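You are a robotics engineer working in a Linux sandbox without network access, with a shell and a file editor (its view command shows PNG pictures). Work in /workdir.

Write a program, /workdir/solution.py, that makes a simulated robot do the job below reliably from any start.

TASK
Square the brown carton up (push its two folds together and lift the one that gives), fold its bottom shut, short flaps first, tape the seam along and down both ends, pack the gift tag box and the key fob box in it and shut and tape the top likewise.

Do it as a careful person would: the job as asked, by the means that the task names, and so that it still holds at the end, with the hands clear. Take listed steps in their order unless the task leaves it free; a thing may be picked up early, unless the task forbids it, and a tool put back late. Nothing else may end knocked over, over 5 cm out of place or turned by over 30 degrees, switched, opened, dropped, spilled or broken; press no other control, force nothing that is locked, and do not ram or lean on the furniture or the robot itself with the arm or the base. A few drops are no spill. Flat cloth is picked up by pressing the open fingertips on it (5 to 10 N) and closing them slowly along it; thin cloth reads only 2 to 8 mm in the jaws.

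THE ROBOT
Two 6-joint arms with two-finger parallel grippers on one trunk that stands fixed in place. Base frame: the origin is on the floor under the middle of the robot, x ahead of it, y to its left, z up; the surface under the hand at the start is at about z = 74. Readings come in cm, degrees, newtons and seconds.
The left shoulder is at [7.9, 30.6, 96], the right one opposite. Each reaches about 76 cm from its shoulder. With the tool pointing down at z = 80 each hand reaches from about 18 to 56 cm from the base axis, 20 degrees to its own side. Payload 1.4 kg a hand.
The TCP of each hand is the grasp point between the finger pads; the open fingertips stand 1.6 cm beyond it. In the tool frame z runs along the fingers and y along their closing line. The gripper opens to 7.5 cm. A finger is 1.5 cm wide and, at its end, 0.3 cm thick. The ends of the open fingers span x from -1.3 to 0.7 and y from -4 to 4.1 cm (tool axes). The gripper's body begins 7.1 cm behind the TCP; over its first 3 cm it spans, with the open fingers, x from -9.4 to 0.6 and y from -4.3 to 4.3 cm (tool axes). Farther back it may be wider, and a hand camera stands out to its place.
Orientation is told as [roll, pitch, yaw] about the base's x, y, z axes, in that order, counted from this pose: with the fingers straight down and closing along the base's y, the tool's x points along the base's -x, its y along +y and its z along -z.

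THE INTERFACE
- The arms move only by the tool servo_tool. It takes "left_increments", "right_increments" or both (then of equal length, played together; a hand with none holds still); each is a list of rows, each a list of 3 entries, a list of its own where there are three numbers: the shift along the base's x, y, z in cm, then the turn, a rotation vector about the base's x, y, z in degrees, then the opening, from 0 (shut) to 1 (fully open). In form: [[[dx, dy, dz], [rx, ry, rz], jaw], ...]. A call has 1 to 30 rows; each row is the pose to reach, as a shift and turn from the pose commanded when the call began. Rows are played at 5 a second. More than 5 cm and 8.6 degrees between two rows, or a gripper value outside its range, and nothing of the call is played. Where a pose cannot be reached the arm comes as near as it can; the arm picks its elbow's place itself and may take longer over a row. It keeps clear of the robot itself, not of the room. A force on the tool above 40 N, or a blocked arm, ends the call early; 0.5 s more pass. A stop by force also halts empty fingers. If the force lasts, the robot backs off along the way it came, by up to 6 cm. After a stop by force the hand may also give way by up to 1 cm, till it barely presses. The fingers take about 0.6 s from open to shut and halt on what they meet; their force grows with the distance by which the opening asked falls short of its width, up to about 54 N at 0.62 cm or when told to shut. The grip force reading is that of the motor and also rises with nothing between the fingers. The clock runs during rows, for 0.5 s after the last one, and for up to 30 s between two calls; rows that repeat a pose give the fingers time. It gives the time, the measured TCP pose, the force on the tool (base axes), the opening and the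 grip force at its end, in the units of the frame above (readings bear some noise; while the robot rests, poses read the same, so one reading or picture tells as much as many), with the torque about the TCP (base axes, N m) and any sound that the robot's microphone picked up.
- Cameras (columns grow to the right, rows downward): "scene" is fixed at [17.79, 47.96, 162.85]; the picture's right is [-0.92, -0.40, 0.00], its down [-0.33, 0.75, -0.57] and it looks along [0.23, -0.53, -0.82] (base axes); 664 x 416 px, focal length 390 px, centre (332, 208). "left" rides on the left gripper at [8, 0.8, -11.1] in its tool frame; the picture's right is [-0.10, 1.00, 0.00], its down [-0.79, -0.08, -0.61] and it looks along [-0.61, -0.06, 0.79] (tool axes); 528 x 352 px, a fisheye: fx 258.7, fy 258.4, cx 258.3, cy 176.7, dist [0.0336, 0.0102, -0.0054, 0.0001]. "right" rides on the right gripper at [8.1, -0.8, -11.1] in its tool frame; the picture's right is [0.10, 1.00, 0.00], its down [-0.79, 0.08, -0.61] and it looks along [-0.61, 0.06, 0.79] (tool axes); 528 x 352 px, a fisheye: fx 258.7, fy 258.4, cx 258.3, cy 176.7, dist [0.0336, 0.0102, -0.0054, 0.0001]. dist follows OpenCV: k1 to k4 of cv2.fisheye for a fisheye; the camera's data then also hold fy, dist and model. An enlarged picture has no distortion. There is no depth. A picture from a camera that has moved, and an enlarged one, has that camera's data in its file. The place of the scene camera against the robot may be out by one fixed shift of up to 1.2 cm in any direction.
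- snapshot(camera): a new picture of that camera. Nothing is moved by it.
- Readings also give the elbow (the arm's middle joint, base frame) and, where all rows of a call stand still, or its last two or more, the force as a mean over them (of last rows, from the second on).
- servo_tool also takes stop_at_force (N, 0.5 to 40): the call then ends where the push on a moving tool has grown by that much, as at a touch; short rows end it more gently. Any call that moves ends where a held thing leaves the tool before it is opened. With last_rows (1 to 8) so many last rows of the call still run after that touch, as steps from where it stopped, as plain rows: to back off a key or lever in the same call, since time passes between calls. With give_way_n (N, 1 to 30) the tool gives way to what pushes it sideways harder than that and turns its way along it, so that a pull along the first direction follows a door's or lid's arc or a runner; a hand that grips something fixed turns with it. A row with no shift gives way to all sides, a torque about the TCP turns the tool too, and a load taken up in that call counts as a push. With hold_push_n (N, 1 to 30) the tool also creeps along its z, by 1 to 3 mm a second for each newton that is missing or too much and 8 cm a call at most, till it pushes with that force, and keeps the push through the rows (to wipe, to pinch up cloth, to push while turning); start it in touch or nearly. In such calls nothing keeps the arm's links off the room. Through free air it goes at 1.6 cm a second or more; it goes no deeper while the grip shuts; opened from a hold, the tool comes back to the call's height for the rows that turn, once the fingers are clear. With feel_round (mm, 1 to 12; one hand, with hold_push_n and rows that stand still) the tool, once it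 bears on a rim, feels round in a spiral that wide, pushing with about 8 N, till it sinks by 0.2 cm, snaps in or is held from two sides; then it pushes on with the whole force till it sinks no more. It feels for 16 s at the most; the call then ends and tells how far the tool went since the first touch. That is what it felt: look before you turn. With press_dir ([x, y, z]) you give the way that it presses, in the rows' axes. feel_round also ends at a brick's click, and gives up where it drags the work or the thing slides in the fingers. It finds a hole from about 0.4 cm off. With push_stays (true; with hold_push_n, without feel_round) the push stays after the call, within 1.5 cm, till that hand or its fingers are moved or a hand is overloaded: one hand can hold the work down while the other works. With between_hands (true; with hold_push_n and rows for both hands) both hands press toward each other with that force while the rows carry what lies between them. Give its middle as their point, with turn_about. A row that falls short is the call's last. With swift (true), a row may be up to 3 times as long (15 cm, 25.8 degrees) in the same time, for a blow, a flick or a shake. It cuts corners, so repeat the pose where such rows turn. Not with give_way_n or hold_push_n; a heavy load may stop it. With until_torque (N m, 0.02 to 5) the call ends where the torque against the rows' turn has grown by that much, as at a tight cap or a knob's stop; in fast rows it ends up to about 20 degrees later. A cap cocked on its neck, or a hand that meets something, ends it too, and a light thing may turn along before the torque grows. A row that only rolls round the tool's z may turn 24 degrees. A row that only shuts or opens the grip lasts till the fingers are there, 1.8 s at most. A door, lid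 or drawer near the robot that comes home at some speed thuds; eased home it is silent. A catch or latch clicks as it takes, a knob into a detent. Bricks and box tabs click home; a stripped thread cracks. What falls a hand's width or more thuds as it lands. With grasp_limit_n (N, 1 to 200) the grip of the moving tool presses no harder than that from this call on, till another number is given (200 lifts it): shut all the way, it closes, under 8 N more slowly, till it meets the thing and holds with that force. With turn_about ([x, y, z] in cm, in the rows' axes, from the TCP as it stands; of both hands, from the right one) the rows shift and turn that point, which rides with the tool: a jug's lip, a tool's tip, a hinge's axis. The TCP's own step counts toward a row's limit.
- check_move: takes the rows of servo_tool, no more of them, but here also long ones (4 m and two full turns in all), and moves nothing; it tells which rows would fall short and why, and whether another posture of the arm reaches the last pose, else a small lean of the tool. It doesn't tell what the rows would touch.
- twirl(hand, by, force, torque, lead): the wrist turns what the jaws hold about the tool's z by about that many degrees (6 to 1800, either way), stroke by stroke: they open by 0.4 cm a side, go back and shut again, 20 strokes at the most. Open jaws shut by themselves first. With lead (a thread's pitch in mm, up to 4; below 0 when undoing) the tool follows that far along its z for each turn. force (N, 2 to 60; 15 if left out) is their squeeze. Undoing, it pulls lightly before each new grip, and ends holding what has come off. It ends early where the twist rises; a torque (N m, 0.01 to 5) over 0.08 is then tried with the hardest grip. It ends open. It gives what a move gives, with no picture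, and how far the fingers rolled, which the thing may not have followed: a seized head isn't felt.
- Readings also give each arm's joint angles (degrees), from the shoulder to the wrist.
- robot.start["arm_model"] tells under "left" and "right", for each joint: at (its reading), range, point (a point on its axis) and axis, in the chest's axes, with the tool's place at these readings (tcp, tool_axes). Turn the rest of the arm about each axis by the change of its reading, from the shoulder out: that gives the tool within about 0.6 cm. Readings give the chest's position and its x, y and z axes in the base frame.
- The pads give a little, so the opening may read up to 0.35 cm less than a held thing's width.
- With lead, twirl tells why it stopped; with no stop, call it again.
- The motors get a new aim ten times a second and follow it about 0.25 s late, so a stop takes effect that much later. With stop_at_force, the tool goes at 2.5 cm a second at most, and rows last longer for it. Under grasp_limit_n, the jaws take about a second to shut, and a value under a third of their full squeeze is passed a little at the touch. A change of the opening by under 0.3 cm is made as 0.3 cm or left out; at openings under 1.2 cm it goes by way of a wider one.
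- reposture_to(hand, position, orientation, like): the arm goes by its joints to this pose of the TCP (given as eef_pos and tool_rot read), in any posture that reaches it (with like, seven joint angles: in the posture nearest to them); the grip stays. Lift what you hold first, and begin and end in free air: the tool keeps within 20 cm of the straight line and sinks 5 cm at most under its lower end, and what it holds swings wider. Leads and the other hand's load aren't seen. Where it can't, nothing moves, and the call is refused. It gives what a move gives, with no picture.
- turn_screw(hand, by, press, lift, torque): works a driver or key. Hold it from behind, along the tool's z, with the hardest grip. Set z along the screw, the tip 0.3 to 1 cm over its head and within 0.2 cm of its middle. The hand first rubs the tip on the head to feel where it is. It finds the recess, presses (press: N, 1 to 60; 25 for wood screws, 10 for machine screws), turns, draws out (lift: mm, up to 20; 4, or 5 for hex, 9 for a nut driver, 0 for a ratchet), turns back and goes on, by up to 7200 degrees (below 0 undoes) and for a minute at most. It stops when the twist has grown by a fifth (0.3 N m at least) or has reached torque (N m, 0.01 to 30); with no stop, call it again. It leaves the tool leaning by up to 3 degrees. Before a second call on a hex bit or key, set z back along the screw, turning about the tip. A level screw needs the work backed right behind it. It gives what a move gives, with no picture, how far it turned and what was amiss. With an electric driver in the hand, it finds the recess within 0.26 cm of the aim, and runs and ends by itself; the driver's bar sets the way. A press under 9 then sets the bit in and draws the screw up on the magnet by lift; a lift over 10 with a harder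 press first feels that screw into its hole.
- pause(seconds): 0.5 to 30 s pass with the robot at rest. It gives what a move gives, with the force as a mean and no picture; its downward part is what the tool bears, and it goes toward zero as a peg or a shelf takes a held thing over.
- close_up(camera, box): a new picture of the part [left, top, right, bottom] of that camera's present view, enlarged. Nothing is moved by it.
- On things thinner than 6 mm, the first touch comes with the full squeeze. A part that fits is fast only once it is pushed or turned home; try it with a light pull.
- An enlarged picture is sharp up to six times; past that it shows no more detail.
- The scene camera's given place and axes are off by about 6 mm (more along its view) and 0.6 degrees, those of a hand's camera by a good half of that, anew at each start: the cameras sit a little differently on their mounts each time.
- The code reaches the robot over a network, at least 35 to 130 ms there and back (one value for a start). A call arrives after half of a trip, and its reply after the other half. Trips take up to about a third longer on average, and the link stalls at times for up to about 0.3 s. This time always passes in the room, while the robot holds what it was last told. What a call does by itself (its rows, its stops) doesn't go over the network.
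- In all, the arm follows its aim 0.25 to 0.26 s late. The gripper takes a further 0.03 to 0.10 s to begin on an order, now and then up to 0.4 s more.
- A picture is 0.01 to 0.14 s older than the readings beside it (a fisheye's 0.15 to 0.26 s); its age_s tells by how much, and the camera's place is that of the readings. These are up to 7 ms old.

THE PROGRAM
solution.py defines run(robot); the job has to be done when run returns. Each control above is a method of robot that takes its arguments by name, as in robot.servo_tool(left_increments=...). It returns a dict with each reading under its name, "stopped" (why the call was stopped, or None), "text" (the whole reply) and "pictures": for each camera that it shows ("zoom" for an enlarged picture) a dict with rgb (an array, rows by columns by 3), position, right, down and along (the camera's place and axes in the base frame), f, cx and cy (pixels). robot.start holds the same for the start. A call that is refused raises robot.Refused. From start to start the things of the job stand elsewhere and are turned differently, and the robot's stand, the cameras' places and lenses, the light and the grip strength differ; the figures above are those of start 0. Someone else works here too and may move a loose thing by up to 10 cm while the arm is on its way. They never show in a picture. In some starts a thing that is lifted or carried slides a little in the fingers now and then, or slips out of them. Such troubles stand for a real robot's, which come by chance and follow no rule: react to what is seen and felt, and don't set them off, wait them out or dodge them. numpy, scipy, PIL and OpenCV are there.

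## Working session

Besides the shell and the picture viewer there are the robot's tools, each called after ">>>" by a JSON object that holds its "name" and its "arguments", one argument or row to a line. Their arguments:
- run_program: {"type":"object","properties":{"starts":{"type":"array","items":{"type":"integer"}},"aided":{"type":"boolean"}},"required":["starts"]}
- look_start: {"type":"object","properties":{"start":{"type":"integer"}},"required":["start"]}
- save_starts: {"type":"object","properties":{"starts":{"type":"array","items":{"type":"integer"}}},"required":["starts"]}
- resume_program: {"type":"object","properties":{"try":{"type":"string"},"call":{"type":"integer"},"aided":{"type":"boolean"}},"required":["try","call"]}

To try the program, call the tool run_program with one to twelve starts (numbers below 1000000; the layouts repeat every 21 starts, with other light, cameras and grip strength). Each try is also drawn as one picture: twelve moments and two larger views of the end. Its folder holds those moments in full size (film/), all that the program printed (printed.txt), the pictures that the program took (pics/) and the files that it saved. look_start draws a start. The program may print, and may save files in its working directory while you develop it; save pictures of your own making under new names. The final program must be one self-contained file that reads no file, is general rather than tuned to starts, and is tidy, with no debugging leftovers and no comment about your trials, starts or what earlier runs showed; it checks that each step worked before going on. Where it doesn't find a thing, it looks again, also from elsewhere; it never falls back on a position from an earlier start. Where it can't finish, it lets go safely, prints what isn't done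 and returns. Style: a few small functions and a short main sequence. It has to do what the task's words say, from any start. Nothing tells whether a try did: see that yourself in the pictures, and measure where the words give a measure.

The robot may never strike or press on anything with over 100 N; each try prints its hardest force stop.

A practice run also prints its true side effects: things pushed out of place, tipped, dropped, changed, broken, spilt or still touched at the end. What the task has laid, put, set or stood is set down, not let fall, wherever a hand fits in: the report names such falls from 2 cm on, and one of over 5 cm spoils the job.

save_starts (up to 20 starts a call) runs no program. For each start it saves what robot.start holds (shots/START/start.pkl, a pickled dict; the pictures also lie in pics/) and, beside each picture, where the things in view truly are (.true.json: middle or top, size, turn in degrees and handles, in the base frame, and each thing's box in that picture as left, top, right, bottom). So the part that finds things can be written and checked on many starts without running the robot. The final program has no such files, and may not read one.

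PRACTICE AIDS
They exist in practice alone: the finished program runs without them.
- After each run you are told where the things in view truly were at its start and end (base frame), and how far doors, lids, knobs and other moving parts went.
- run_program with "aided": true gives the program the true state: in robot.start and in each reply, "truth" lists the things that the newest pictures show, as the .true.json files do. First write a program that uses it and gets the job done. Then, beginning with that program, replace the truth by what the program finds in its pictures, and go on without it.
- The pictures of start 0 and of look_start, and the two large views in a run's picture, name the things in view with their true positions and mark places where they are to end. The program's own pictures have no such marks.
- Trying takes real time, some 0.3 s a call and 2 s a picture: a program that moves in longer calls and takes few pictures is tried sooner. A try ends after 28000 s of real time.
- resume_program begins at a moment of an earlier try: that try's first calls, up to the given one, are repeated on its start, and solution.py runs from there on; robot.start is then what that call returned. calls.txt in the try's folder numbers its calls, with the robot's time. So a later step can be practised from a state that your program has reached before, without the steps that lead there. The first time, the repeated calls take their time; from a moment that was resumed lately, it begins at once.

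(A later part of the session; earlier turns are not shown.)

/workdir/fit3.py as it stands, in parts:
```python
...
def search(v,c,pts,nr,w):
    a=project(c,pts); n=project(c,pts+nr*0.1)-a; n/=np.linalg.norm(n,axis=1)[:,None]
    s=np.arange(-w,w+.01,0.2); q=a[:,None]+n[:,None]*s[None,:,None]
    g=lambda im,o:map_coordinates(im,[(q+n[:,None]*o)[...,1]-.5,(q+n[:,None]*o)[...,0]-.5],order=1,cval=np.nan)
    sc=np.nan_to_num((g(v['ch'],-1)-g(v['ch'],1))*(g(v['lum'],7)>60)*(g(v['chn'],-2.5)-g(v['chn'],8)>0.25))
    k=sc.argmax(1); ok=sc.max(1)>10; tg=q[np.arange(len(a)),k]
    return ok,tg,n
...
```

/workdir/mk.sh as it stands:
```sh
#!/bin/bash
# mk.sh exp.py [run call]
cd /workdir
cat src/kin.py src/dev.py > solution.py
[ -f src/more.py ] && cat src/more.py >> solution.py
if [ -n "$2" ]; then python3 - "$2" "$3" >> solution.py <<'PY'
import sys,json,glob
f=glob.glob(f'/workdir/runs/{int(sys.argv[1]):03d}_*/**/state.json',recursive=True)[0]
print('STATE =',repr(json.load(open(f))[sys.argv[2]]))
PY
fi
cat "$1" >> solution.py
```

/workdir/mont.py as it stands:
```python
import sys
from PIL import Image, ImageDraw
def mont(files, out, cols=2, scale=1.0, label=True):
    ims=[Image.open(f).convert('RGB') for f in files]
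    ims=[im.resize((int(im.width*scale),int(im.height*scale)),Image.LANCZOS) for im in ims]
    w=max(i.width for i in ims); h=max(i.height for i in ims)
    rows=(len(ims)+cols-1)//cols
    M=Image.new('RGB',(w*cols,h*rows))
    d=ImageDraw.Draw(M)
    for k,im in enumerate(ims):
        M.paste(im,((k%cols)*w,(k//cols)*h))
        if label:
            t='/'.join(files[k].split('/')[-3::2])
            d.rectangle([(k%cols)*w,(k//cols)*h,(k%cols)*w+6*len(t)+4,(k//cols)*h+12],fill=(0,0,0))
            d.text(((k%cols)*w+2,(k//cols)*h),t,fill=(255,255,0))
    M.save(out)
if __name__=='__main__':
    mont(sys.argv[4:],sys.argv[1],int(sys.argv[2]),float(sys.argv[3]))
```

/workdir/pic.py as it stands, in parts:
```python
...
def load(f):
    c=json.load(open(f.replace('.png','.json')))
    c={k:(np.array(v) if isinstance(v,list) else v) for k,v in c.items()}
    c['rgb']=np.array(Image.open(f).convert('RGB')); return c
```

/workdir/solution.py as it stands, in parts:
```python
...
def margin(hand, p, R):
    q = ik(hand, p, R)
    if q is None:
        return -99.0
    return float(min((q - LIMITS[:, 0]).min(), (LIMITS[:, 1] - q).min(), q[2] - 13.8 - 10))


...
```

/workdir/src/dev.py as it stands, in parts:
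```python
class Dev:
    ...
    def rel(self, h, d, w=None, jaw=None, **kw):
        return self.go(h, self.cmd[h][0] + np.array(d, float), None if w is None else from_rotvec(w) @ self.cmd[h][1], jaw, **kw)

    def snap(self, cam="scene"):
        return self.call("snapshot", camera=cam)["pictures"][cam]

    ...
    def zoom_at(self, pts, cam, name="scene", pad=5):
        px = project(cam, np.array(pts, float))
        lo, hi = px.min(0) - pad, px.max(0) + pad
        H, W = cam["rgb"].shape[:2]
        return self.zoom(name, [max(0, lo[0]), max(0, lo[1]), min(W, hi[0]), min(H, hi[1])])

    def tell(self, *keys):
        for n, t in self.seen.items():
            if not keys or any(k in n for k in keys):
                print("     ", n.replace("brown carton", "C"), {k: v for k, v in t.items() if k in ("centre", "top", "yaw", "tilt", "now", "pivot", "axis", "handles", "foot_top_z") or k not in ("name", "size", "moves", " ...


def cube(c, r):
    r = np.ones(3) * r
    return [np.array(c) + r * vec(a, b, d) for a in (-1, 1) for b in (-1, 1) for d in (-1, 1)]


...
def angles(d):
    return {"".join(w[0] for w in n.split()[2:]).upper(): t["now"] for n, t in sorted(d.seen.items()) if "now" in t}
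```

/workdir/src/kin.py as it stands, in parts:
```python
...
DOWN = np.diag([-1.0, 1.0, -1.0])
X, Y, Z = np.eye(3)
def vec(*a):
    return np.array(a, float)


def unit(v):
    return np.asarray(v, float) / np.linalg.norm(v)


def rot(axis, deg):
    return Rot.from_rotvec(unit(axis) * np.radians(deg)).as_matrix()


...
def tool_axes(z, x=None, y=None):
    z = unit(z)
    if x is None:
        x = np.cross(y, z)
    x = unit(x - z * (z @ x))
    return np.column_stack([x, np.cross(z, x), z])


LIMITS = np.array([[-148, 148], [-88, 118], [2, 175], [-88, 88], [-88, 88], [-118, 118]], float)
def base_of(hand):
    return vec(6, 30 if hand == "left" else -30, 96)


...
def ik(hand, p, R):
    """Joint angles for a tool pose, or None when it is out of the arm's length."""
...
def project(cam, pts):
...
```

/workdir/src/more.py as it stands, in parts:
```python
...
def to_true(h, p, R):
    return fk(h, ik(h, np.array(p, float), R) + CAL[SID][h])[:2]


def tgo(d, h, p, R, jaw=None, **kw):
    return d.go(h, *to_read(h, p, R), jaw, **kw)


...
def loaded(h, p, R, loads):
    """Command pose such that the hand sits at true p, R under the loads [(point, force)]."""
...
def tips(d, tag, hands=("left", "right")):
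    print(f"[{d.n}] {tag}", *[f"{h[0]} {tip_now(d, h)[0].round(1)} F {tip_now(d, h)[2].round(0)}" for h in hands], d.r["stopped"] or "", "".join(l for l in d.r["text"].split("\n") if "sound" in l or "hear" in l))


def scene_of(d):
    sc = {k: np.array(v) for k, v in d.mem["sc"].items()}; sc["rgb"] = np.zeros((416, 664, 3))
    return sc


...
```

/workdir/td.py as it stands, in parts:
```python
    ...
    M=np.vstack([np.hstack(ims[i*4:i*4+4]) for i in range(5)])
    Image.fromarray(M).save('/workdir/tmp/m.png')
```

>>> {"name": "resume_program", "arguments": {
  "try": "runs/023_start6",
  "call": 73,
  "aided": true
}}

```text
start 6: the program ran to its end; ended at 185 s after 42 calls; force stops 0; side effects: none; picture: runs/026_start6/film.png
truly, at the start (base frame, cm): brown carton middle [51.2, -11.2, 74.2], turned -90.0 degrees; gift tag box middle [60.7, 9.0, 77.7], turned -160.0 degrees; brown carton inside top [46.7, -11.2, 81.8], turned -90.0 degrees; key fob box middle [51.6, 20.3, 77.0], turned -180.0 degrees; brown carton back bottom flap middle [42.3, -26.2, 75.1], turned to 0.0 degrees (shut 90.0, open 0.0); blue tape gun middle [52.2, -50.2, 76.9], turned 0.0 degrees; brown carton back wall middle [51.2, -26.2, 75.1], turned to 178.0 degrees (shut 90.0, open 0.0)
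truly, at the end (base frame, cm): brown carton middle [52.5, -6.7, 74.2], turned -76.0 degrees; gift tag box middle [62.4, 10.7, 77.7], turned -144.0 degrees; brown carton inside top [48.1, -7.8, 81.8], turned -76.0 degrees; key fob box middle [61.9, 24.5, 77.0], turned 179.0 degrees; brown carton left bottom flap middle [41.9, 0.8, 81.8], turned to 1.5 degrees (shut 90.0, open 0.0); brown carton back bottom flap middle [44.5, -11.3, 89.2], turned to 1.6 degrees (shut 90.0, open 0.0); brown carton right bottom flap middle [47.2, -20.8, 81.7], turned to 1.3 degrees (shut 90.0, open 0.0); brown carton front bottom flap middle [43.9, -8.8, 74.2], turned to 0.0 degrees (shut 90.0, open 0.0); brown carton left wall middle [50.1, 2.9, 81.8], turned to 80.0 degrees (shut 90.0, open 0.0); brown carton back wall middle [53.1, -9.2, 89.3], turned to 100.0 degrees (shut 90.0, open 0.0); brown carton right wall middle [55.5, -18.8, 81.7], turned to 80.0 degrees (shut 90.0, open 0.0); brown carton left top flap middle [58.3, 4.9, 81.8], turned to 0.4 degrees (shut 90.0, open 0.0); brown carton front top flap middle [61.1, -4.5, 74.2], turned to 0.3 degrees (shut 90.0, open 0.0); brown carton right top flap middle [63.7, -16.7, 81.7], turned to -0.0 degrees (shut 90.0, open 0.0); brown carton back top flap middle [61.7, -7.0, 89.3], turned to 0.0 degrees (shut 90.0, open 0.0); blue tape gun middle [52.2, -50.2, 76.9], turned 0.0 degrees
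truly, parts that move: brown carton back bottom flap turns from 90 (shut) to 0 (open) degrees: 0 at the start, 0 to 3.8 on the way, 1.6 at the end; brown carton back wall turns from 90 (shut) to 0 (open) degrees: 178 at the start, 96.8 to 178 on the way, 100 at the end; brown carton left wall turns from 90 (shut) to 0 (open) degrees: 83.2 at the start, 61.9 to 83.2 on the way, 80 at the end; brown carton right wall turns from 90 (shut) to 0 (open) degrees: 83.2 at the start, 61.9 to 83.2 on the way, 80 at the end; brown carton left bottom flap turns from 90 (shut) to 0 (open) degrees: 0 at the start, 0 to 6.7 on the way, 1.5 at the end; brown carton left top flap turns from 90 (shut) to 0 (open) degrees: 0.4 at the start, 0.4 to 0.4 on the way, 0.4 at the end; brown carton right top flap turns from 90 (shut) to 0 (open) degrees: -0 at the start, -0 to -0 on the way, -0 at the end; brown carton right bottom flap turns from 90 (shut) to 0 (open) degrees: -0 at the start, -0 to 2.3 on the way, 1.3 at the end
[79] hold l [32.6  2.7 74.5] F [-9.  9. 22.]  
{'name': 'brown carton right bottom flap', 'centre': [34.1, -18.5, 80.9], 'handles': [[31.5, -16.8, 78.8]], 'moves': 'turns', 'axis': [0.1, 0.46, -0.88], 'pivot': [37.9, -19.3, 80.9], 'now': -0.0, 'shut_open': [90.0, 0.0]}
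82 -20 -0.0 61.9 [45.5, -5.9, 74.2] [-2.  -1.6  2.8]
83 0 2.2 64.3 [45.5, -5.9, 74.2] [-3.6 -3.2  4. ]
84 20 0.9 65.4 [46.0, -5.3, 74.2] [-6.4 -8.4  8.9]
85 45 1.0 67.1 [47.5, -4.1, 74.2] [ -8.  -11.5  11.7]
86 20 2.3 65.9 [46.8, -5.1, 74.2] [ 2.1  1.1 -2.7]
87 0 1.4 64.4 [46.8, -5.1, 74.2] [ 0.7  0.5 -1. ]
88 45 1.3 64.7 [47.5, -4.5, 74.2] [-2.  -1.5  2.2]
89 70 1.3 69.3 [48.4, -4.8, 74.2] [-2.1 -1.4  2.9]
90 90 1.3 76.1 [49.5, -5.4, 74.2] [-4.  -3.3  5.1]
91 70 1.3 76.1 [49.5, -5.4, 74.2] [-1.8 -1.2  1.9]
92 50 1.3 76.1 [49.5, -5.4, 74.2] [-0.6 -0.4  0.6]
93 30 1.3 76.1 [49.5, -5.4, 74.2] [ 0.7  0.7 -0.8]
94 10 1.3 76.1 [49.5, -5.4, 74.2] [-3.1 -2.6  3.2]
95 50 1.3 76.1 [49.5, -5.4, 74.2] [-3.7 -2.9  4.3]
96 90 1.3 77.0 [49.6, -5.5, 74.2] [-2.6 -2.   3.2]
97 105 1.3 80.0 [50.6, -5.9, 74.2] [-0.9 -0.6  1.2]
98 120 1.3 81.7 [51.5, -6.2, 74.2] [-1.3 -1.   1.5]
99 90 1.3 81.7 [51.5, -6.2, 74.2] [-1.2 -0.6  1.3]
100 70 1.3 81.7 [51.5, -6.2, 74.2] [ 2.   2.2 -2.5]
101 50 1.3 81.7 [51.5, -6.2, 74.2] [ 4.1  4.  -5.2]
102 30 1.3 81.7 [51.5, -6.2, 74.2] [ 0.7  0.7 -0.9]
103 70 1.3 81.7 [51.5, -6.2, 74.2] [-2.  -1.5  2.5]
104 100 1.3 81.7 [51.5, -6.2, 74.2] [-1.4 -1.2  2. ]
105 120 1.3 81.7 [51.5, -6.2, 74.2] [-1.5 -1.2  2.1]
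106 135 1.3 81.3 [52.1, -6.5, 74.2] [-1.8 -1.5  2.5]
107 145 1.3 80.0 [52.5, -6.7, 74.2] [-1.3 -1.1  1.7]
108 120 1.3 80.0 [52.5, -6.7, 74.2] [ 0.3  0.6 -0.7]
109 100 1.3 80.0 [52.5, -6.7, 74.2] [ 1.7  2.  -2.7]
110 80 1.3 80.0 [52.5, -6.7, 74.2] [ 1.6  2.  -2.6]
111 60 1.3 80.0 [52.5, -6.7, 74.2] [ 0.8  1.1 -1.3]
112 40 1.3 80.0 [52.5, -6.7, 74.2] [ 2.1  2.  -2.5]
```

```bash
cd /workdir && cat > exp/e16.py <<'E'
import pickle
def run(robot):
    d = Dev(robot)
    sc = robot.start["pictures"]["scene"]
    out = []
    h = "right"
    p = vec(58, -28, 100)
    for roll, jaw in ((90, 1), (0, 1), (0, 0), (-90, 0)):
        view = unit(p - X * 8 - sc["position"])
        z = unit(X - view * (X @ view))
        R = tool_axes(z, x=view) @ rot(Z, roll)
        pp = p + R @ vec(2, 0, 0)
        tgo(d, h, pp, R, jaw, hold=4)
        pt, Rt = to_true(h, d.p[h], d.R[h])
        z = d.zoom_at([pt + Rt @ q for q in cube(vec(-1, 0, -11), [12, 9, 14])], sc, pad=0)
        out.append((z, pt, Rt))
    pickle.dump(out, open("hand.pkl", "wb"))
E
./mk.sh exp/e16.py
```

```text
(no output)
```

>>> {"name": "run_program", "arguments": {
  "starts": [6]
}}

```text
start 6: the program crashed; ended at 0 s after 0 calls; force stops 0; side effects: none; picture: runs/027_start6/film.png
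truly, at the start (base frame, cm): brown carton middle [51.2, -11.2, 74.2], turned -90.0 degrees; gift tag box middle [60.7, 9.0, 77.7], turned -160.0 degrees; brown carton inside top [46.7, -11.2, 81.8], turned -90.0 degrees; key fob box middle [51.6, 20.3, 77.0], turned -180.0 degrees; brown carton back bottom flap middle [42.3, -26.2, 75.1], turned to 0.0 degrees (shut 90.0, open 0.0); blue tape gun middle [52.2, -50.2, 76.9], turned 0.0 degrees; brown carton back wall middle [51.2, -26.2, 75.1], turned to 178.0 degrees (shut 90.0, open 0.0)
truly, at the end (base frame, cm): brown carton middle [51.2, -11.2, 74.2], turned -90.0 degrees; gift tag box middle [60.7, 9.0, 77.7], turned -160.0 degrees; brown carton inside top [46.7, -11.2, 81.8], turned -90.0 degrees; key fob box middle [51.6, 20.3, 77.0], turned -180.0 degrees; brown carton back bottom flap middle [42.3, -26.2, 75.1], turned to 0.0 degrees (shut 90.0, open 0.0); blue tape gun middle [52.2, -50.2, 76.9], turned 0.0 degrees; brown carton back wall middle [51.2, -26.2, 75.1], turned to 178.0 degrees (shut 90.0, open 0.0)
truly, parts that move: brown carton back bottom flap turns from 90 (shut) to 0 (open) degrees: 0 at the start, 0 to 0 on the way, 0 at the end; brown carton back wall turns from 90 (shut) to 0 (open) degrees: 178 at the start, 178 to 178 on the way, 178 at the end
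Traceback (most recent call last):
  File "solution.py", line 423, in run
    tgo(d, h, pp, R, jaw, hold=4)
    ~~~^^^^^^^^^^^^^^^^^^^^^^^^^^
  File "solution.py", line 280, in tgo
    return d.go(h, *to_read(h, p, R), jaw, **kw)
                    ~~~~~~~^^^^^^^^^
  File "solution.py", line 271, in to_read
    assert margin(h, np.array(p, float), R) > 0, ("limit", h, p, q)
           ^^^^^^^^^^^^^^^^^^^^^^^^^^^^^^^^^^^^
AssertionError: ('limit', 'right', array([ 58.  , -26.  ,  99.86]), array([ -1.  ,  34.4 , 132.11, -88.07,  -1.77,  86.33]))
```

```bash
cd /workdir && sed -i 's/p = vec(58, -28, 100)/p = vec(56, -28, 112)/' exp/e16.py && ./mk.sh exp/e16.py && python3 - <<'E'
exec(open('/workdir/src/kin.py').read())
p=vec(56,-28,112); view=unit(p-X*8-vec(32,-22,186)); z=unit(X-view*(X@view))
for roll in (90,0,-90):
    R=tool_axes(z,x=view)@rot(Z,roll); print(ik('right',p+R@vec(2,0,0),R))
E
```

```text
[ -1.15   9.1  130.92 -62.16  -2.1   85.71]
[  3.28   5.3  129.47 -56.9    2.23  -5.22]
[  6.94  10.16 130.76 -63.1    5.81 -95.99]
```

>>> {"name": "run_program", "arguments": {
  "starts": [6],
  "aided": true
}}

```text
start 6: the program ran to its end; ended at 17 s after 8 calls; force stops 0; side effects: none; picture: runs/028_start6/film.png
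truly, at the start (base frame, cm): brown carton middle [51.2, -11.2, 74.2], turned -90.0 degrees; gift tag box middle [60.7, 9.0, 77.7], turned -160.0 degrees; brown carton inside top [46.7, -11.2, 81.8], turned -90.0 degrees; key fob box middle [51.6, 20.3, 77.0], turned -180.0 degrees; brown carton back bottom flap middle [42.3, -26.2, 75.1], turned to 0.0 degrees (shut 90.0, open 0.0); blue tape gun middle [52.2, -50.2, 76.9], turned 0.0 degrees; brown carton back wall middle [51.2, -26.2, 75.1], turned to 178.0 degrees (shut 90.0, open 0.0)
truly, at the end (base frame, cm): brown carton middle [51.2, -11.2, 74.2], turned -90.0 degrees; gift tag box middle [60.7, 9.0, 77.7], turned -160.0 degrees; brown carton inside top [46.7, -11.2, 81.8], turned -90.0 degrees; key fob box middle [51.6, 20.3, 77.0], turned -180.0 degrees; brown carton back wall middle [51.2, -26.2, 75.1], turned to 178.0 degrees (shut 90.0, open 0.0); brown carton back top flap middle [60.1, -26.2, 75.1], turned to 0.0 degrees (shut 90.0, open 0.0); brown carton back bottom flap middle [42.3, -26.2, 75.1], turned to 0.0 degrees (shut 90.0, open 0.0); blue tape gun middle [52.2, -50.2, 76.9], turned 0.0 degrees; brown carton front top flap middle [60.1, -11.2, 74.2], turned to 0.0 degrees (shut 90.0, open 0.0); brown carton left wall middle [51.2, -7.7, 74.8], turned to 2.0 degrees (shut 90.0, open 0.0); brown carton left top flap middle [59.7, -7.7, 74.8], turned to 0.0 degrees (shut 90.0, open 0.0); brown carton front bottom flap middle [42.3, -11.2, 74.2], turned to 0.0 degrees (shut 90.0, open 0.0)
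truly, parts that move: brown carton back bottom flap turns from 90 (shut) to 0 (open) degrees: 0 at the start, 0 to 0 on the way, 0 at the end; brown carton back wall turns from 90 (shut) to 0 (open) degrees: 178 at the start, 178 to 178 on the way, 178 at the end; brown carton back top flap turns from 90 (shut) to 0 (open) degrees: 0 at the start, 0 to 0 on the way, 0 at the end; brown carton front top flap turns from 90 (shut) to 0 (open) degrees: 0 at the start, 0 to 0 on the way, 0 at the end; brown carton left wall turns from 90 (shut) to 0 (open) degrees: 2 at the start, 2 to 2 on the way, 2 at the end; brown carton left top flap turns from 90 (shut) to 0 (open) degrees: 0 at the start, 0 to 0 on the way, 0 at the end; brown carton front bottom flap turns from 90 (shut) to 0 (open) degrees: 0 at the start, 0 to 0 on the way, 0 at the end; brown carton left bottom flap turns from 90 (shut) to 0 (open) degrees: 0 at the start, 0 to 0 on the way, 0 at the end
```

```bash
cd /workdir && cat > tmp/hv.py <<'E'
import pickle,glob,sys
exec(open('/workdir/src/kin.py').read())
out=pickle.load(open(glob.glob('/workdir/runs/028*/**/hand.pkl',recursive=True)[0],'rb'))
ims=[]
S=24
for k,(z,p,R) in enumerate(out):
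    for n in ('position','right','down','along'): z[n]=np.array(z[n])
    zz,ww=np.meshgrid(np.arange(-26,4,1/S),np.arange(-13,12,1/S))
    if k in (0,3): P=np.stack([ww,0*ww,zz],-1)
    else: P=np.stack([0*ww+np.clip(zz*4.4/8,-4.4,0),ww,zz],-1)
    px=project(z,P@R.T+p).astype(np.float32)
    im=cv2.remap(np.ascontiguousarray(z['rgb'][...,::-1]),px[...,0],px[...,1],cv2.INTER_CUBIC)
    im=(255*(im/255.)**0.55).astype(np.uint8)
    for a in range(-26,4,2):
        x=int((a+26)*S); cv2.line(im,(x,0),(x,im.shape[0]),(0,0,255) if a==0 else (255,200,0),1); cv2.putText(im,str(a),(x+2,12),0,0.4,(0,0,255))
    for a in range(-12,12,2):
        y=int((a+13)*S); cv2.line(im,(0,y),(im.shape[1],y),(0,0,255) if a==0 else (255,200,0),1); cv2.putText(im,str(a),(2,y-2),0,0.4,(0,0,255))
    ims.append(im)
cv2.imwrite('/workdir/tmp/m.png',np.vstack([np.hstack(ims[:2]),np.hstack([ims[3],ims[2]])]))
E
python3 tmp/hv.py
```

```text
(no output)
```

View /workdir/tmp/m.png

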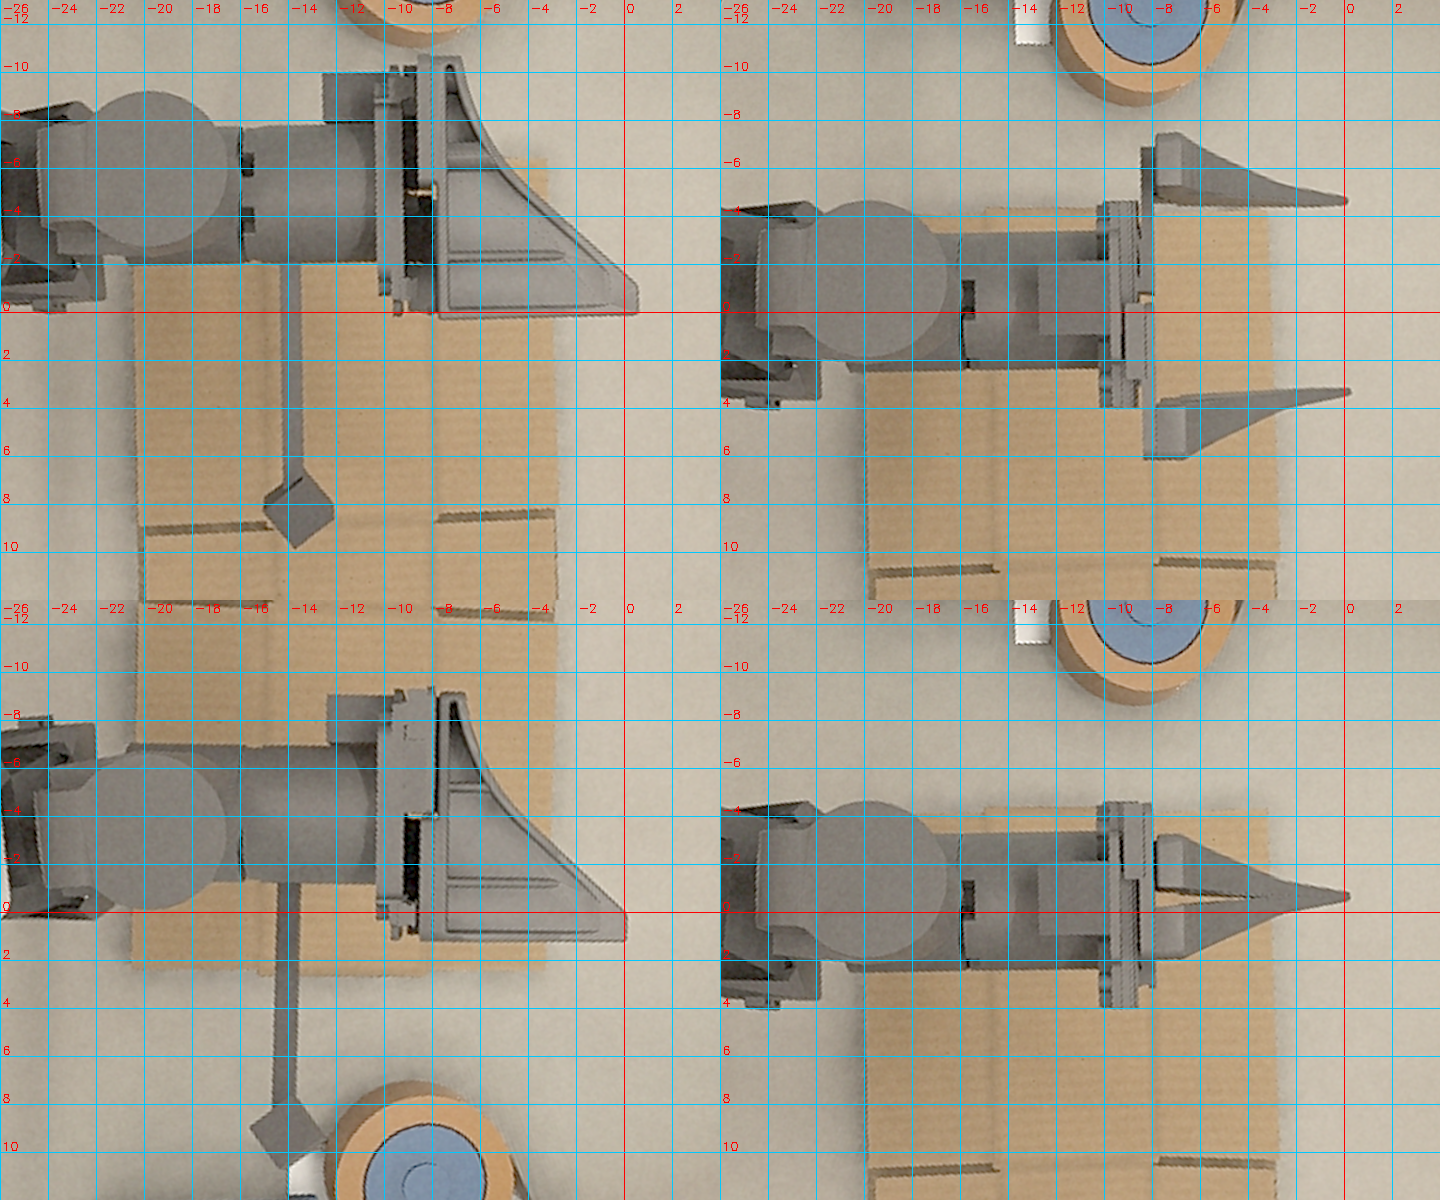

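```bash
cd /workdir
cat > tmp/search.py <<'E'
exec(open('/workdir/src/kin.py').read())
import itertools,sys
ROLLER=vec(23.55,-3.35,0)
def ikv(hand,P,R):
    # P (n,3), one R
    w=P-R@vec(4.4,0,16.63)-base_of(hand)
    q1=np.arctan2(w[:,1],w[:,0]); c,s=np.cos(q1),np.sin(q1)
    A=lambda v:np.stack([c*v[0]+s*v[1],-s*v[0]+c*v[1],v[2]+0*c],1)
    z,y=A(R[:,2]),A(R[:,1]); r=np.hypot(w[:,0],w[:,1])
    q5=-np.arcsin(np.clip(z[:,1],-1,1)); pit=np.arctan2(-z[:,2],z[:,0])
    by=np.stack([np.sin(q5)*np.cos(pit),np.cos(q5),-np.sin(q5)*np.sin(pit)],1); bz=np.stack([np.sin(pit),0*pit,np.cos(pit)],1)
    q6=np.arctan2((y*bz).sum(1),(y*by).sum(1))
    j0=r-7.4*np.cos(pit)-2; j2=w[:,2]+7.4*np.sin(pit)
    d=np.hypot(j0,j2); a,b=26.4,np.hypot(24.5,6)
    ok=(d<a+b)&(d>8)
    q2=np.arctan2(j0,j2)-np.arccos(np.clip((a*a+d*d-b*b)/(2*a*d),-1,1))
    q3=np.pi-np.arccos(np.clip((a*a+b*b-d*d)/(2*a*b),-1,1))+np.arctan2(6,24.5)
    q=np.degrees(np.stack([q1,q2,q3,pit-q2-q3+np.pi/2,q5,q6],1)); q[:,3]=(q[:,3]+180)%360-180
    m=np.minimum((q-LIMITS[:,0]).min(1),(LIMITS[:,1]-q).min(1)); m=np.minimum(m,q[:,2]-23.8)
    m=np.minimum(m,(r-12)*3)
    return np.where(ok,m,-99),q
def gun_axes(u,alpha):
    a=np.radians(alpha); xg,yg=-np.cos(a)*u-np.sin(a)*Z,-np.sin(a)*u+np.cos(a)*Z
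    return np.column_stack([xg,yg,np.cross(xg,yg)])
if __name__=='__main__':
    G=np.array([[x,y,0] for x in np.arange(36,66,2.) for y in np.arange(-46,20,2.)])
    path=[(-12.5,-5.5,85),(-12.5,1.2,85),(-6,1.2,70),(0,1.2,50),(12.5,1.2,45),(12.5,-5.5,40),(12.5,-5.5,25)]
    for flip in (0,1):
      for beta in (-45,-30,-15,0,15,30,45,60,75):
        gR=aim0=rot(Y,-beta)@DOWN@rot(Z,180*flip); gp=vec(3,0,-0.7)
        res=[]
        for az in range(0,360,15):
            u=rot(Z,az)@X; ms=[]
            for top in (84.5,92):
                m=np.full(len(G),99.)
                for s,h,al in path:
                    A=gun_axes(u,al); m=np.minimum(m,ikv('right',G+u*s+Z*(top+h)+A@(gp-ROLLER),A@gR)[0])
                ms.append(m)
            res.append((az,ms[0].max(),G[ms[0].argmax()][:2],ms[1].max(),G[ms[1].argmax()][:2],np.minimum(*ms).max(),G[np.minimum(*ms).argmax()][:2]))
        b=max(res,key=lambda r:r[1]); c=max(res,key=lambda r:r[3]); e=max(res,key=lambda r:r[5])
        print('flip',flip,'beta',beta,'low: az',b[0],round(b[1]),b[2],'| high: az',c[0],round(c[3]),c[4],'| both az',e[0],round(e[5]),e[6],'| az ok high',[r[0] for r in res if r[3]>5])
E
python3 tmp/search.py
```

```text
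flip 0 beta -45 low: az 60 -45 [ 60. -28.] | high: az 75 -40 [ 56. -10.] | both az 60 -45 [ 60. -28.] | az ok high []
flip 0 beta -30 low: az 45 -42 [ 58. -36.] | high: az 60 -37 [ 56. -18.] | both az 45 -42 [ 58. -36.] | az ok high []
flip 0 beta -15 low: az 30 -42 [ 52. -40.] | high: az 15 -33 [ 48. -46.] | both az 30 -42 [ 52. -40.] | az ok high []
flip 0 beta 0 low: az 195 -57 [46. -2.] | high: az 0 -57 [ 36. -46.] | both az 0 -57 [ 38. -46.] | az ok high []
flip 0 beta 15 low: az 165 -17 [ 40. -28.] | high: az 120 -19 [ 52. -46.] | both az 180 -25 [42.  6.] | az ok high []
flip 0 beta 30 low: az 165 -12 [50. -6.] | high: az 135 -15 [ 52. -30.] | both az 180 -16 [38.  4.] | az ok high []
flip 0 beta 45 low: az 150 -17 [ 36. -28.] | high: az 135 -20 [ 36. -36.] | both az 135 -20 [ 36. -36.] | az ok high []
flip 0 beta 60 low: az 150 -11 [ 36. -28.] | high: az 135 -18 [ 36. -32.] | both az 135 -18 [ 36. -32.] | az ok high []
flip 0 beta 75 low: az 135 -15 [ 36. -38.] | high: az 105 -39 [ 36. -32.] | both az 105 -39 [ 36. -32.] | az ok high []
flip 1 beta -45 low: az 135 1 [56. 16.] | high: az 135 12 [56. 18.] | both az 135 1 [56. 16.] | az ok high [135]
flip 1 beta -30 low: az 135 20 [60. 14.] | high: az 135 25 [58. 16.] | both az 135 17 [60. 14.] | az ok high [90, 105, 120, 135, 150]
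flip 1 beta -15 low: az 135 32 [58. 14.] | high: az 135 40 [56. 14.] | both az 135 30 [58. 14.] | az ok high [15, 30, 45, 60, 75, 90, 105, 120, 135, 150, 165]
flip 1 beta 0 low: az 120 43 [62. -2.] | high: az 90 49 [ 64. -30.] | both az 75 42 [ 64. -46.] | az ok high [30, 45, 60, 75, 90, 105, 120, 135, 150, 165, 180]
flip 1 beta 15 low: az 105 43 [ 64. -26.] | high: az 150 42 [44.  4.] | both az 90 40 [ 60. -40.] | az ok high [45, 60, 75, 90, 105, 120, 135, 150, 165, 180]
flip 1 beta 30 low: az 165 33 [40.  2.] | high: az 120 25 [ 50. -26.] | both az 120 25 [ 50. -26.] | az ok high [60, 75, 90, 105, 120, 135, 150, 165]
flip 1 beta 45 low: az 165 19 [36.  2.] | high: az 120 16 [ 40. -26.] | both az 120 16 [ 40. -26.] | az ok high [90, 105, 120, 135, 150]
flip 1 beta 60 low: az 120 11 [ 40. -32.] | high: az 120 -15 [ 36. -30.] | both az 120 -15 [ 36. -30.] | az ok high []
flip 1 beta 75 low: az 135 -6 [ 36. -28.] | high: az 0 -99 [ 36. -46.] | both az 0 -99 [ 36. -46.] | az ok high []
```

```bash
cd /workdir
cat > src/geo.py <<'E'


def hand_points(jaw=0.0):
    """Surface points of the gripper in the tool frame: (fingers, rest)."""
    zs, xs, ys = [1.6, -0.8, -2, -3.4, -4.7, -5.6, -6.6], [-0.7, -2.8, -3.8, -5, -7, -9.5, -9.5], [.25, .6, 1, 1.6, 2.2, 2.6, 2.6]
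    fing = []
    for z in np.arange(1.6, -6.7, -0.5):
        x0, t = np.interp(-z, -np.array(zs), xs), np.interp(-z, -np.array(zs), ys)
        for x in np.linspace(x0, 0.65, int((0.65 - x0) / 0.6) + 2):
            for y in (0, t):
                fing += [(x, s * (3.75 * jaw + y), z) for s in (-1, 1)]
    rest = [(x, y, z) for x in np.linspace(-9.5, .6, 15) for y in np.linspace(-4.3, 4.3, 13) for z in (-7, -8.2, -9.4) if abs(y) > 4 or x < -9 or x > .5 or z == -7]
    rest += [(-4.4 + r * np.cos(a), r * np.sin(a), z) for a in np.arange(0, 6.28, .3) for z in np.arange(-10, -22.1, -.8) for r in [2.9 if z > -15 else 3.6]]
    rest += [(x, 0, -12.5) for x in np.arange(-1, 8, .5)] + [(8.5 + a, b, -12.5 + c) for a, c in ((1.6, 0), (-1.6, 0), (0, 1.6), (0, -1.6), (.8, .8), (.8, -.8)) for b in (-1.9, 0, 1.9)]
    return np.array(fing), np.array(rest)


T = 0.35


def carton_panels(c, A, theta=90, flaps=None):
    """c: front wall's middle; A: columns u (along the front wall), w (toward the top), n (into the carton). Boxes (name, centre, axes, half)."""
    flaps = flaps or {}
    u, w, n = A.T
    t = np.radians(theta)
    s = u * np.cos(t) + n * np.sin(t)
    L = c - 11 * u + n * T / 2
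    out = []
    for name, a, e, ln, hh, inward in (("F", L, u, 22, 5.05, n), ("R", L + 22 * u, s, 15, 4.7, np.cross(s, w)), ("B", L + 15 * s, u, 22, 5.05, -n), ("L", L, s, 15, 4.7, -np.cross(s, w))):
        mid = a + e * ln / 2 - inward * T / 2
        out.append((name, mid, np.column_stack([e, w, inward]), vec(ln / 2, hh, T / 2)))
        for end, sg in (("B", -1), ("T", 1)):
            f = np.radians(flaps.get(name + end + "F", 0))
            dd = sg * w * np.cos(f) + inward * np.sin(f)
            out.append((name + end + "F", mid + sg * w * hh + dd * 3.8, np.column_stack([e, dd, np.cross(e, dd)]), vec(ln / 2 - .3, 3.8, T / 2)))
    return out


def box_dist(P, box):
    q = np.abs((P - box[1]) @ box[2]) - box[3]
    return np.linalg.norm(np.maximum(q, 0), axis=1) + np.minimum(q.max(1), 0)


def clearance(p, R, jaw, boxes, skip_tip=1.0):
    fing, rest = hand_points(jaw)
    out = {}
    for part, P in (("fing", fing[fing[:, 2] < 1.6 - skip_tip]), ("body", rest)):
        P = P @ R.T + p
        dd = [(round(float(box_dist(P, b).min()), 1), b[0]) for b in boxes] + [(round(float(P[:, 2].min() - 74), 1), "table")]
        out[part] = min(dd)
    return out


def frame_from_truth(d):
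    """Front wall's middle and axes from whichever truth entries are in view."""
    t = d.truth
    C = t["brown carton"]
    return np.array(C["centre"]), C
E
sed -i 's#^\[ -f src/more.py \] && cat src/more.py >> solution.py#cat src/more.py src/geo.py >> solution.py#' mk.sh
cat > tmp/t1.py <<'E'
for f in ('kin','dev','more','geo'): exec(open(f'/workdir/src/{f}.py').read())
# two-hand squeeze, rotating the tube about y
def grip(h, mid, phi, ang, cone0, jaw, half=11.35):
    s = 1 if h=='left' else -1
    Q = rot(Y, phi)
    z = rot(Y, cone0) @ vec(np.sin(np.radians(ang)), -s*np.cos(np.radians(ang)), 0)
    x = rot(Y, cone0) @ vec(np.cos(np.radians(ang)), s*np.sin(np.radians(ang)), 0)
    R = Q @ tool_axes(z, x=x)
    tip = mid + Y*s*half
    return tip - R@vec(0,0,1.6), R
for xc,yc in ((44,0),(48,0),(52,0),(48,-5)):
  for ang in (20,30):
    for cone0 in (0,20,35):
        ms=[];cl=[]
        for phi,z in ((0,81.9),(45,89),(90,86.7)):
            mid=vec(xc,yc,z); A=rot(Y,phi)@np.column_stack([-Y,X,Z])
            B=carton_panels(mid-A[:,2]*7.675,A)
            for h in ('left','right'):
                p,R=grip(h,mid,phi,ang,cone0,.8); ms.append(round(margin(h,p,R)))
                if h=='left': c=clearance(p,R,.8,B,2); cl.append((c['fing'][0],c['body'][0]))
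        print(xc,yc,ang,cone0,ms,cl)
E
python3 tmp/t1.py
```

```text
44 0 20 0 [-29, -29, 22, 22, 18, 18] [(1.4, 3.6), (1.4, 4.8), (1.4, 4.8)]
44 0 20 20 [-3, -3, 21, 21, 17, 17] [(1.4, 4.5), (1.4, 4.8), (1.4, 4.8)]
44 0 20 35 [21, 21, 19, 19, 8, 8] [(1.4, 3.7), (1.4, 4.8), (1.4, 4.8)]
44 0 30 0 [-35, -35, 32, 32, 29, 29] [(0.7, 2.7), (0.7, 2.7), (0.7, 2.7)]
44 0 30 20 [-7, -7, 33, 33, 24, 24] [(0.7, 2.7), (0.7, 2.7), (0.7, 2.7)]
44 0 30 35 [21, 21, 30, 30, 1, 1] [(0.7, 2.7), (0.7, 2.7), (0.7, 2.7)]
48 0 20 0 [-19, -19, 22, 22, 18, 18] [(1.4, 3.6), (1.4, 4.8), (1.4, 4.8)]
48 0 20 20 [6, 6, 20, 20, 17, 17] [(1.4, 4.5), (1.4, 4.8), (1.4, 4.8)]
48 0 20 35 [22, 22, 19, 19, -5, -5] [(1.4, 3.7), (1.4, 4.8), (1.4, 4.8)]
48 0 30 0 [-25, -25, 35, 35, 29, 29] [(0.7, 2.7), (0.7, 2.7), (0.7, 2.7)]
48 0 30 20 [3, 3, 32, 32, 15, 15] [(0.7, 2.7), (0.7, 2.7), (0.7, 2.7)]
48 0 30 35 [29, 29, 30, 30, -19, -19] [(0.7, 2.7), (0.7, 2.7), (0.7, 2.7)]
52 0 20 0 [-10, -10, 21, 21, 18, 18] [(1.4, 3.6), (1.4, 4.8), (1.4, 4.8)]
52 0 20 20 [15, 15, 20, 20, 9, 9] [(1.4, 4.5), (1.4, 4.8), (1.4, 4.8)]
52 0 20 35 [22, 22, 19, 19, -99, -99] [(1.4, 3.7), (1.4, 4.8), (1.4, 4.8)]
52 0 30 0 [-15, -15, 34, 34, 29, 29] [(0.7, 2.7), (0.7, 2.7), (0.7, 2.7)]
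52 0 30 20 [12, 12, 32, 32, -1, -1] [(0.7, 2.7), (0.7, 2.7), (0.7, 2.7)]
52 0 30 35 [35, 35, 30, 30, -99, -99] [(0.7, 2.7), (0.7, 2.7), (0.7, 2.7)]
48 -5 20 0 [-17, -20, 29, 16, 21, 18] [(1.4, 3.6), (1.4, 4.8), (1.4, 4.8)]
48 -5 20 20 [3, 15, 25, 17, 17, 1] [(1.4, 4.5), (1.4, 4.8), (1.4, 4.8)]
48 -5 20 35 [22, 15, 23, 18, 14, -24] [(1.4, 3.7), (1.4, 4.8), (1.4, 4.8)]
48 -5 30 0 [-22, -26, 42, 28, 31, 28] [(0.7, 2.7), (0.7, 2.7), (0.7, 2.7)]
48 -5 30 20 [3, 8, 37, 28, 26, 2] [(0.7, 2.7), (0.7, 2.7), (0.7, 2.7)]
48 -5 30 35 [25, 28, 33, 28, -4, -99] [(0.7, 2.7), (0.7, 2.7), (0.7, 2.7)]
```

```bash
cd /workdir && cat >> src/geo.py <<'E'


def squeeze_pose(h, mid, Q, phi, gap=0.0, F=0.0, jaw=0.8, ang=28, cone0=30):
    """Q: frame with y to the left along the squeeze."""
    s = 1 if h == "left" else -1
    a = np.radians(ang)
    R = Q @ rot(Y, phi + cone0) @ tool_axes(vec(np.sin(a), -s * np.cos(a), 0), x=vec(np.cos(a), s * np.sin(a), 0))
    y = Q[:, 1] * s
    tip = mid + y * (11.35 + gap)
    return (*loaded(h, tip - R @ vec(-0.6, 0, 1.6), R, [(tip, y * F)]), jaw)
E
cat > exp/e17.py <<'E'

def run(robot):
    d = Dev(robot)
    d.snap()
    sc = scene_of(d)
    l, r = (np.array(d.truth[f"brown carton {n} wall"]["centre"]) for n in ("left", "right"))
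    mid = (l + r) / 2; mid[2] = 82.0
    Q = rot(Z, d.truth["brown carton"]["yaw"] + 90)
    both = lambda *a, **k: {h: [squeeze_pose(h, *a, **k)] for h in ("left", "right")}
    for h, s in (("left", 1), ("right", -1)):
        d.rel(h, Y * s * 4); d.rel(h, Z * 5)
    d.path(both(mid + Z * 2, Q, 0, gap=5)); d.path(both(mid, Q, 0, gap=2))
    d.snap()
    d.path(both(mid, Q, 0, F=6), step=0.7); tips(d, "grip"); print(angles(d))
    m2 = vec(44, -4, 86.9)
    for phi, z in ((0, 84), (20, 88), (45, 90), (70, 89.5), (90, 88.5)):
        p = mid + (m2 - mid) * phi / 90; p[2] = z
        d.path(both(p, rot(Z, (d.truth["brown carton"]["yaw"] + 90) * (1 - phi / 90)) if phi == 0 else np.eye(3), phi, F=6), step=1.5, turn=5); tips(d, f"phi {phi}")
    d.snap(); d.tell("carton"); 
    d.path(both(m2 - Z * 0.2, np.eye(3), 90, F=6), step=0.5); tips(d, "down")
    d.path(both(m2 - Z * 0.2, np.eye(3), 90, gap=3), step=0.7); tips(d, "off")
    d.snap(); d.tell("carton"); d.snap("left"); d.snap("right")
E
./mk.sh exp/e17.py 23 73
```

```text
(no output)
```

>>> {"name": "resume_program", "arguments": {
  "try": "runs/023_start6",
  "call": 73,
  "aided": true
}}

```text
start 6: the program crashed; ended at 152 s after 13 calls; force stops 0; side effects: carton right is still touched; carton back is still touched; picture: runs/029_start6/film.png
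truly, at the start (base frame, cm): brown carton middle [51.2, -11.2, 74.2], turned -90.0 degrees; gift tag box middle [60.7, 9.0, 77.7], turned -160.0 degrees; brown carton inside top [46.7, -11.2, 81.8], turned -90.0 degrees; key fob box middle [51.6, 20.3, 77.0], turned -180.0 degrees; brown carton back bottom flap middle [42.3, -26.2, 75.1], turned to 0.0 degrees (shut 90.0, open 0.0); blue tape gun middle [52.2, -50.2, 76.9], turned 0.0 degrees; brown carton back wall middle [51.2, -26.2, 75.1], turned to 178.0 degrees (shut 90.0, open 0.0)
truly, at the end (base frame, cm): brown carton middle [42.9, -5.3, 74.2], turned -91.0 degrees; gift tag box middle [60.7, 9.1, 77.7], turned -160.0 degrees; key fob box middle [61.9, 24.5, 77.0], turned 179.0 degrees; brown carton right wall middle [42.8, -16.2, 81.9], turned to 92.6 degrees (shut 90.0, open 0.0); brown carton left wall middle [43.1, 6.2, 81.9], turned to 92.6 degrees (shut 90.0, open 0.0); brown carton right top flap middle [51.3, -16.3, 81.8], turned to -0.0 degrees (shut 90.0, open 0.0); brown carton left top flap middle [51.6, 6.1, 81.8], turned to 0.4 degrees (shut 90.0, open 0.0); brown carton back wall middle [43.1, -4.6, 89.6], turned to 87.4 degrees (shut 90.0, open 0.0); brown carton right bottom flap middle [34.3, -16.1, 82.0], turned to -0.0 degrees (shut 90.0, open 0.0); brown carton left bottom flap middle [34.6, 6.3, 82.0], turned to 0.0 degrees (shut 90.0, open 0.0); brown carton back top flap middle [52.0, -4.7, 89.5], turned to 0.0 degrees (shut 90.0, open 0.0); brown carton back bottom flap middle [34.2, -4.5, 89.7], turned to 0.0 degrees (shut 90.0, open 0.0); brown carton front top flap middle [51.7, -5.4, 74.2], turned to 1.3 degrees (shut 90.0, open 0.0); brown carton front bottom flap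 middle [34.0, -5.2, 74.4], turned to 1.2 degrees (shut 90.0, open 0.0); blue tape gun middle [52.2, -50.2, 76.9], turned 0.0 degrees
truly, parts that move: brown carton back bottom flap turns from 90 (shut) to 0 (open) degrees: 0 at the start, 0 to 0 on the way, 0 at the end; brown carton back wall turns from 90 (shut) to 0 (open) degrees: 178 at the start, 87.4 to 178 on the way, 87.4 at the end; brown carton left wall turns from 90 (shut) to 0 (open) degrees: 83.2 at the start, 83.2 to 92.6 on the way, 92.6 at the end; brown carton right wall turns from 90 (shut) to 0 (open) degrees: 83.2 at the start, 83.2 to 92.6 on the way, 92.6 at the end; brown carton left bottom flap turns from 90 (shut) to 0 (open) degrees: 0 at the start, 0 to 0 on the way, 0 at the end; brown carton left top flap turns from 90 (shut) to 0 (open) degrees: 0.4 at the start, 0.4 to 0.4 on the way, 0.4 at the end; brown carton right top flap turns from 90 (shut) to 0 (open) degrees: -0 at the start, -0 to -0 on the way, -0 at the end; brown carton right bottom flap turns from 90 (shut) to 0 (open) degrees: -0 at the start, -0 to -0 on the way, -0 at the end
[82] grip l [44.5  5.3 82.2] F [-1.  7.  1.] r [ 42.1 -17.1  82.3] F [-2. -6.  1.]  
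{'BBF': 0.0, 'BTF': 0.0, 'BW': 90.4, 'FBF': 0.3, 'LBF': 0.0, 'LTF': 0.4, 'LW': 89.6, 'RBF': -0.0, 'RTF': -0.0, 'RW': 89.6}
[83] phi 0 l [44.4  5.4 83.4] F [ 0.  6. -0.] r [ 41.8 -17.2  83.7] F [-3. -6.  1.]  
[84] phi 20 l [43.3  5.9 87.7] F [-1.  6.  1.] r [ 43.3 -16.8  87.6] F [-0. -5. -0.]  
[85] phi 45 l [43.5  6.1 90.2] F [0. 5. 0.] r [ 43.4 -16.2  89.9] F [-0. -6.  0.]  
[86] phi 70 l [43.7  6.2 90.4] F [-0.  5.  1.] r [ 44.1 -15.3  90.6] F [ 1. -5.  2.]  
Traceback (most recent call last):
  File "solution.py", line 497, in run
    d.path(both(p, rot(Z, (d.truth["brown carton"]["yaw"] + 90) * (1 - phi / 90)) if phi == 0 else np.eye(3), phi, F=6), step=1.5, turn=5); tips(d, f"phi {phi}")
           ~~~~^^^^^^^^^^^^^^^^^^^^^^^^^^^^^^^^^^^^^^^^^^^^^^^^^^^^^^^^^^^^^^^^^^^^^^^^^^^^^^^^^^^^^^^^^^^^^^^^^^^^^^^^
  File "solution.py", line 488, in <lambda>
    both = lambda *a, **k: {h: [squeeze_pose(h, *a, **k)] for h in ("left", "right")}
                                ~~~~~~~~~~~~^^^^^^^^^^^^
  File "solution.py", line 478, in squeeze_pose
    return (*loaded(h, tip - R @ vec(-0.6, 0, 1.6), R, [(tip, y * F)]), jaw)
             ~~~~~~^^^^^^^^^^^^^^^^^^^^^^^^^^^^^^^^^^^^^^^^^^^^^^^^^^^
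  File "solution.py", line 340, in loaded
    assert np.all(qc > LIMITS[:, 0]) and np.all(qc < LIMITS[:, 1]), ("limit", qc)
           ^^^^^^^^^^^^^^^^^^^^^^^^^^^^^^^^^^^^^^^^^^^^^^^^^^^^^^^
AssertionError: ('limit', array([  2.  ,  53.93,  64.63,  92.2 , -66.49, -91.05]))
```

```bash
cd /workdir && r=runs/029_start6; python3 mont.py tmp/m.png 3 1 $(ls $r/pics/*scene.png | tail -1) $(ls $r/film/*.png | tail -2); ls $r/film
```

```text
00_131s.png
01_131s.png
02_133s.png
03_133s.png
04_143s.png
05_143s.png
06_144s.png
07_144s.png
08_152s.png
09_152s.png
10_152s.png
11_152s.png
```

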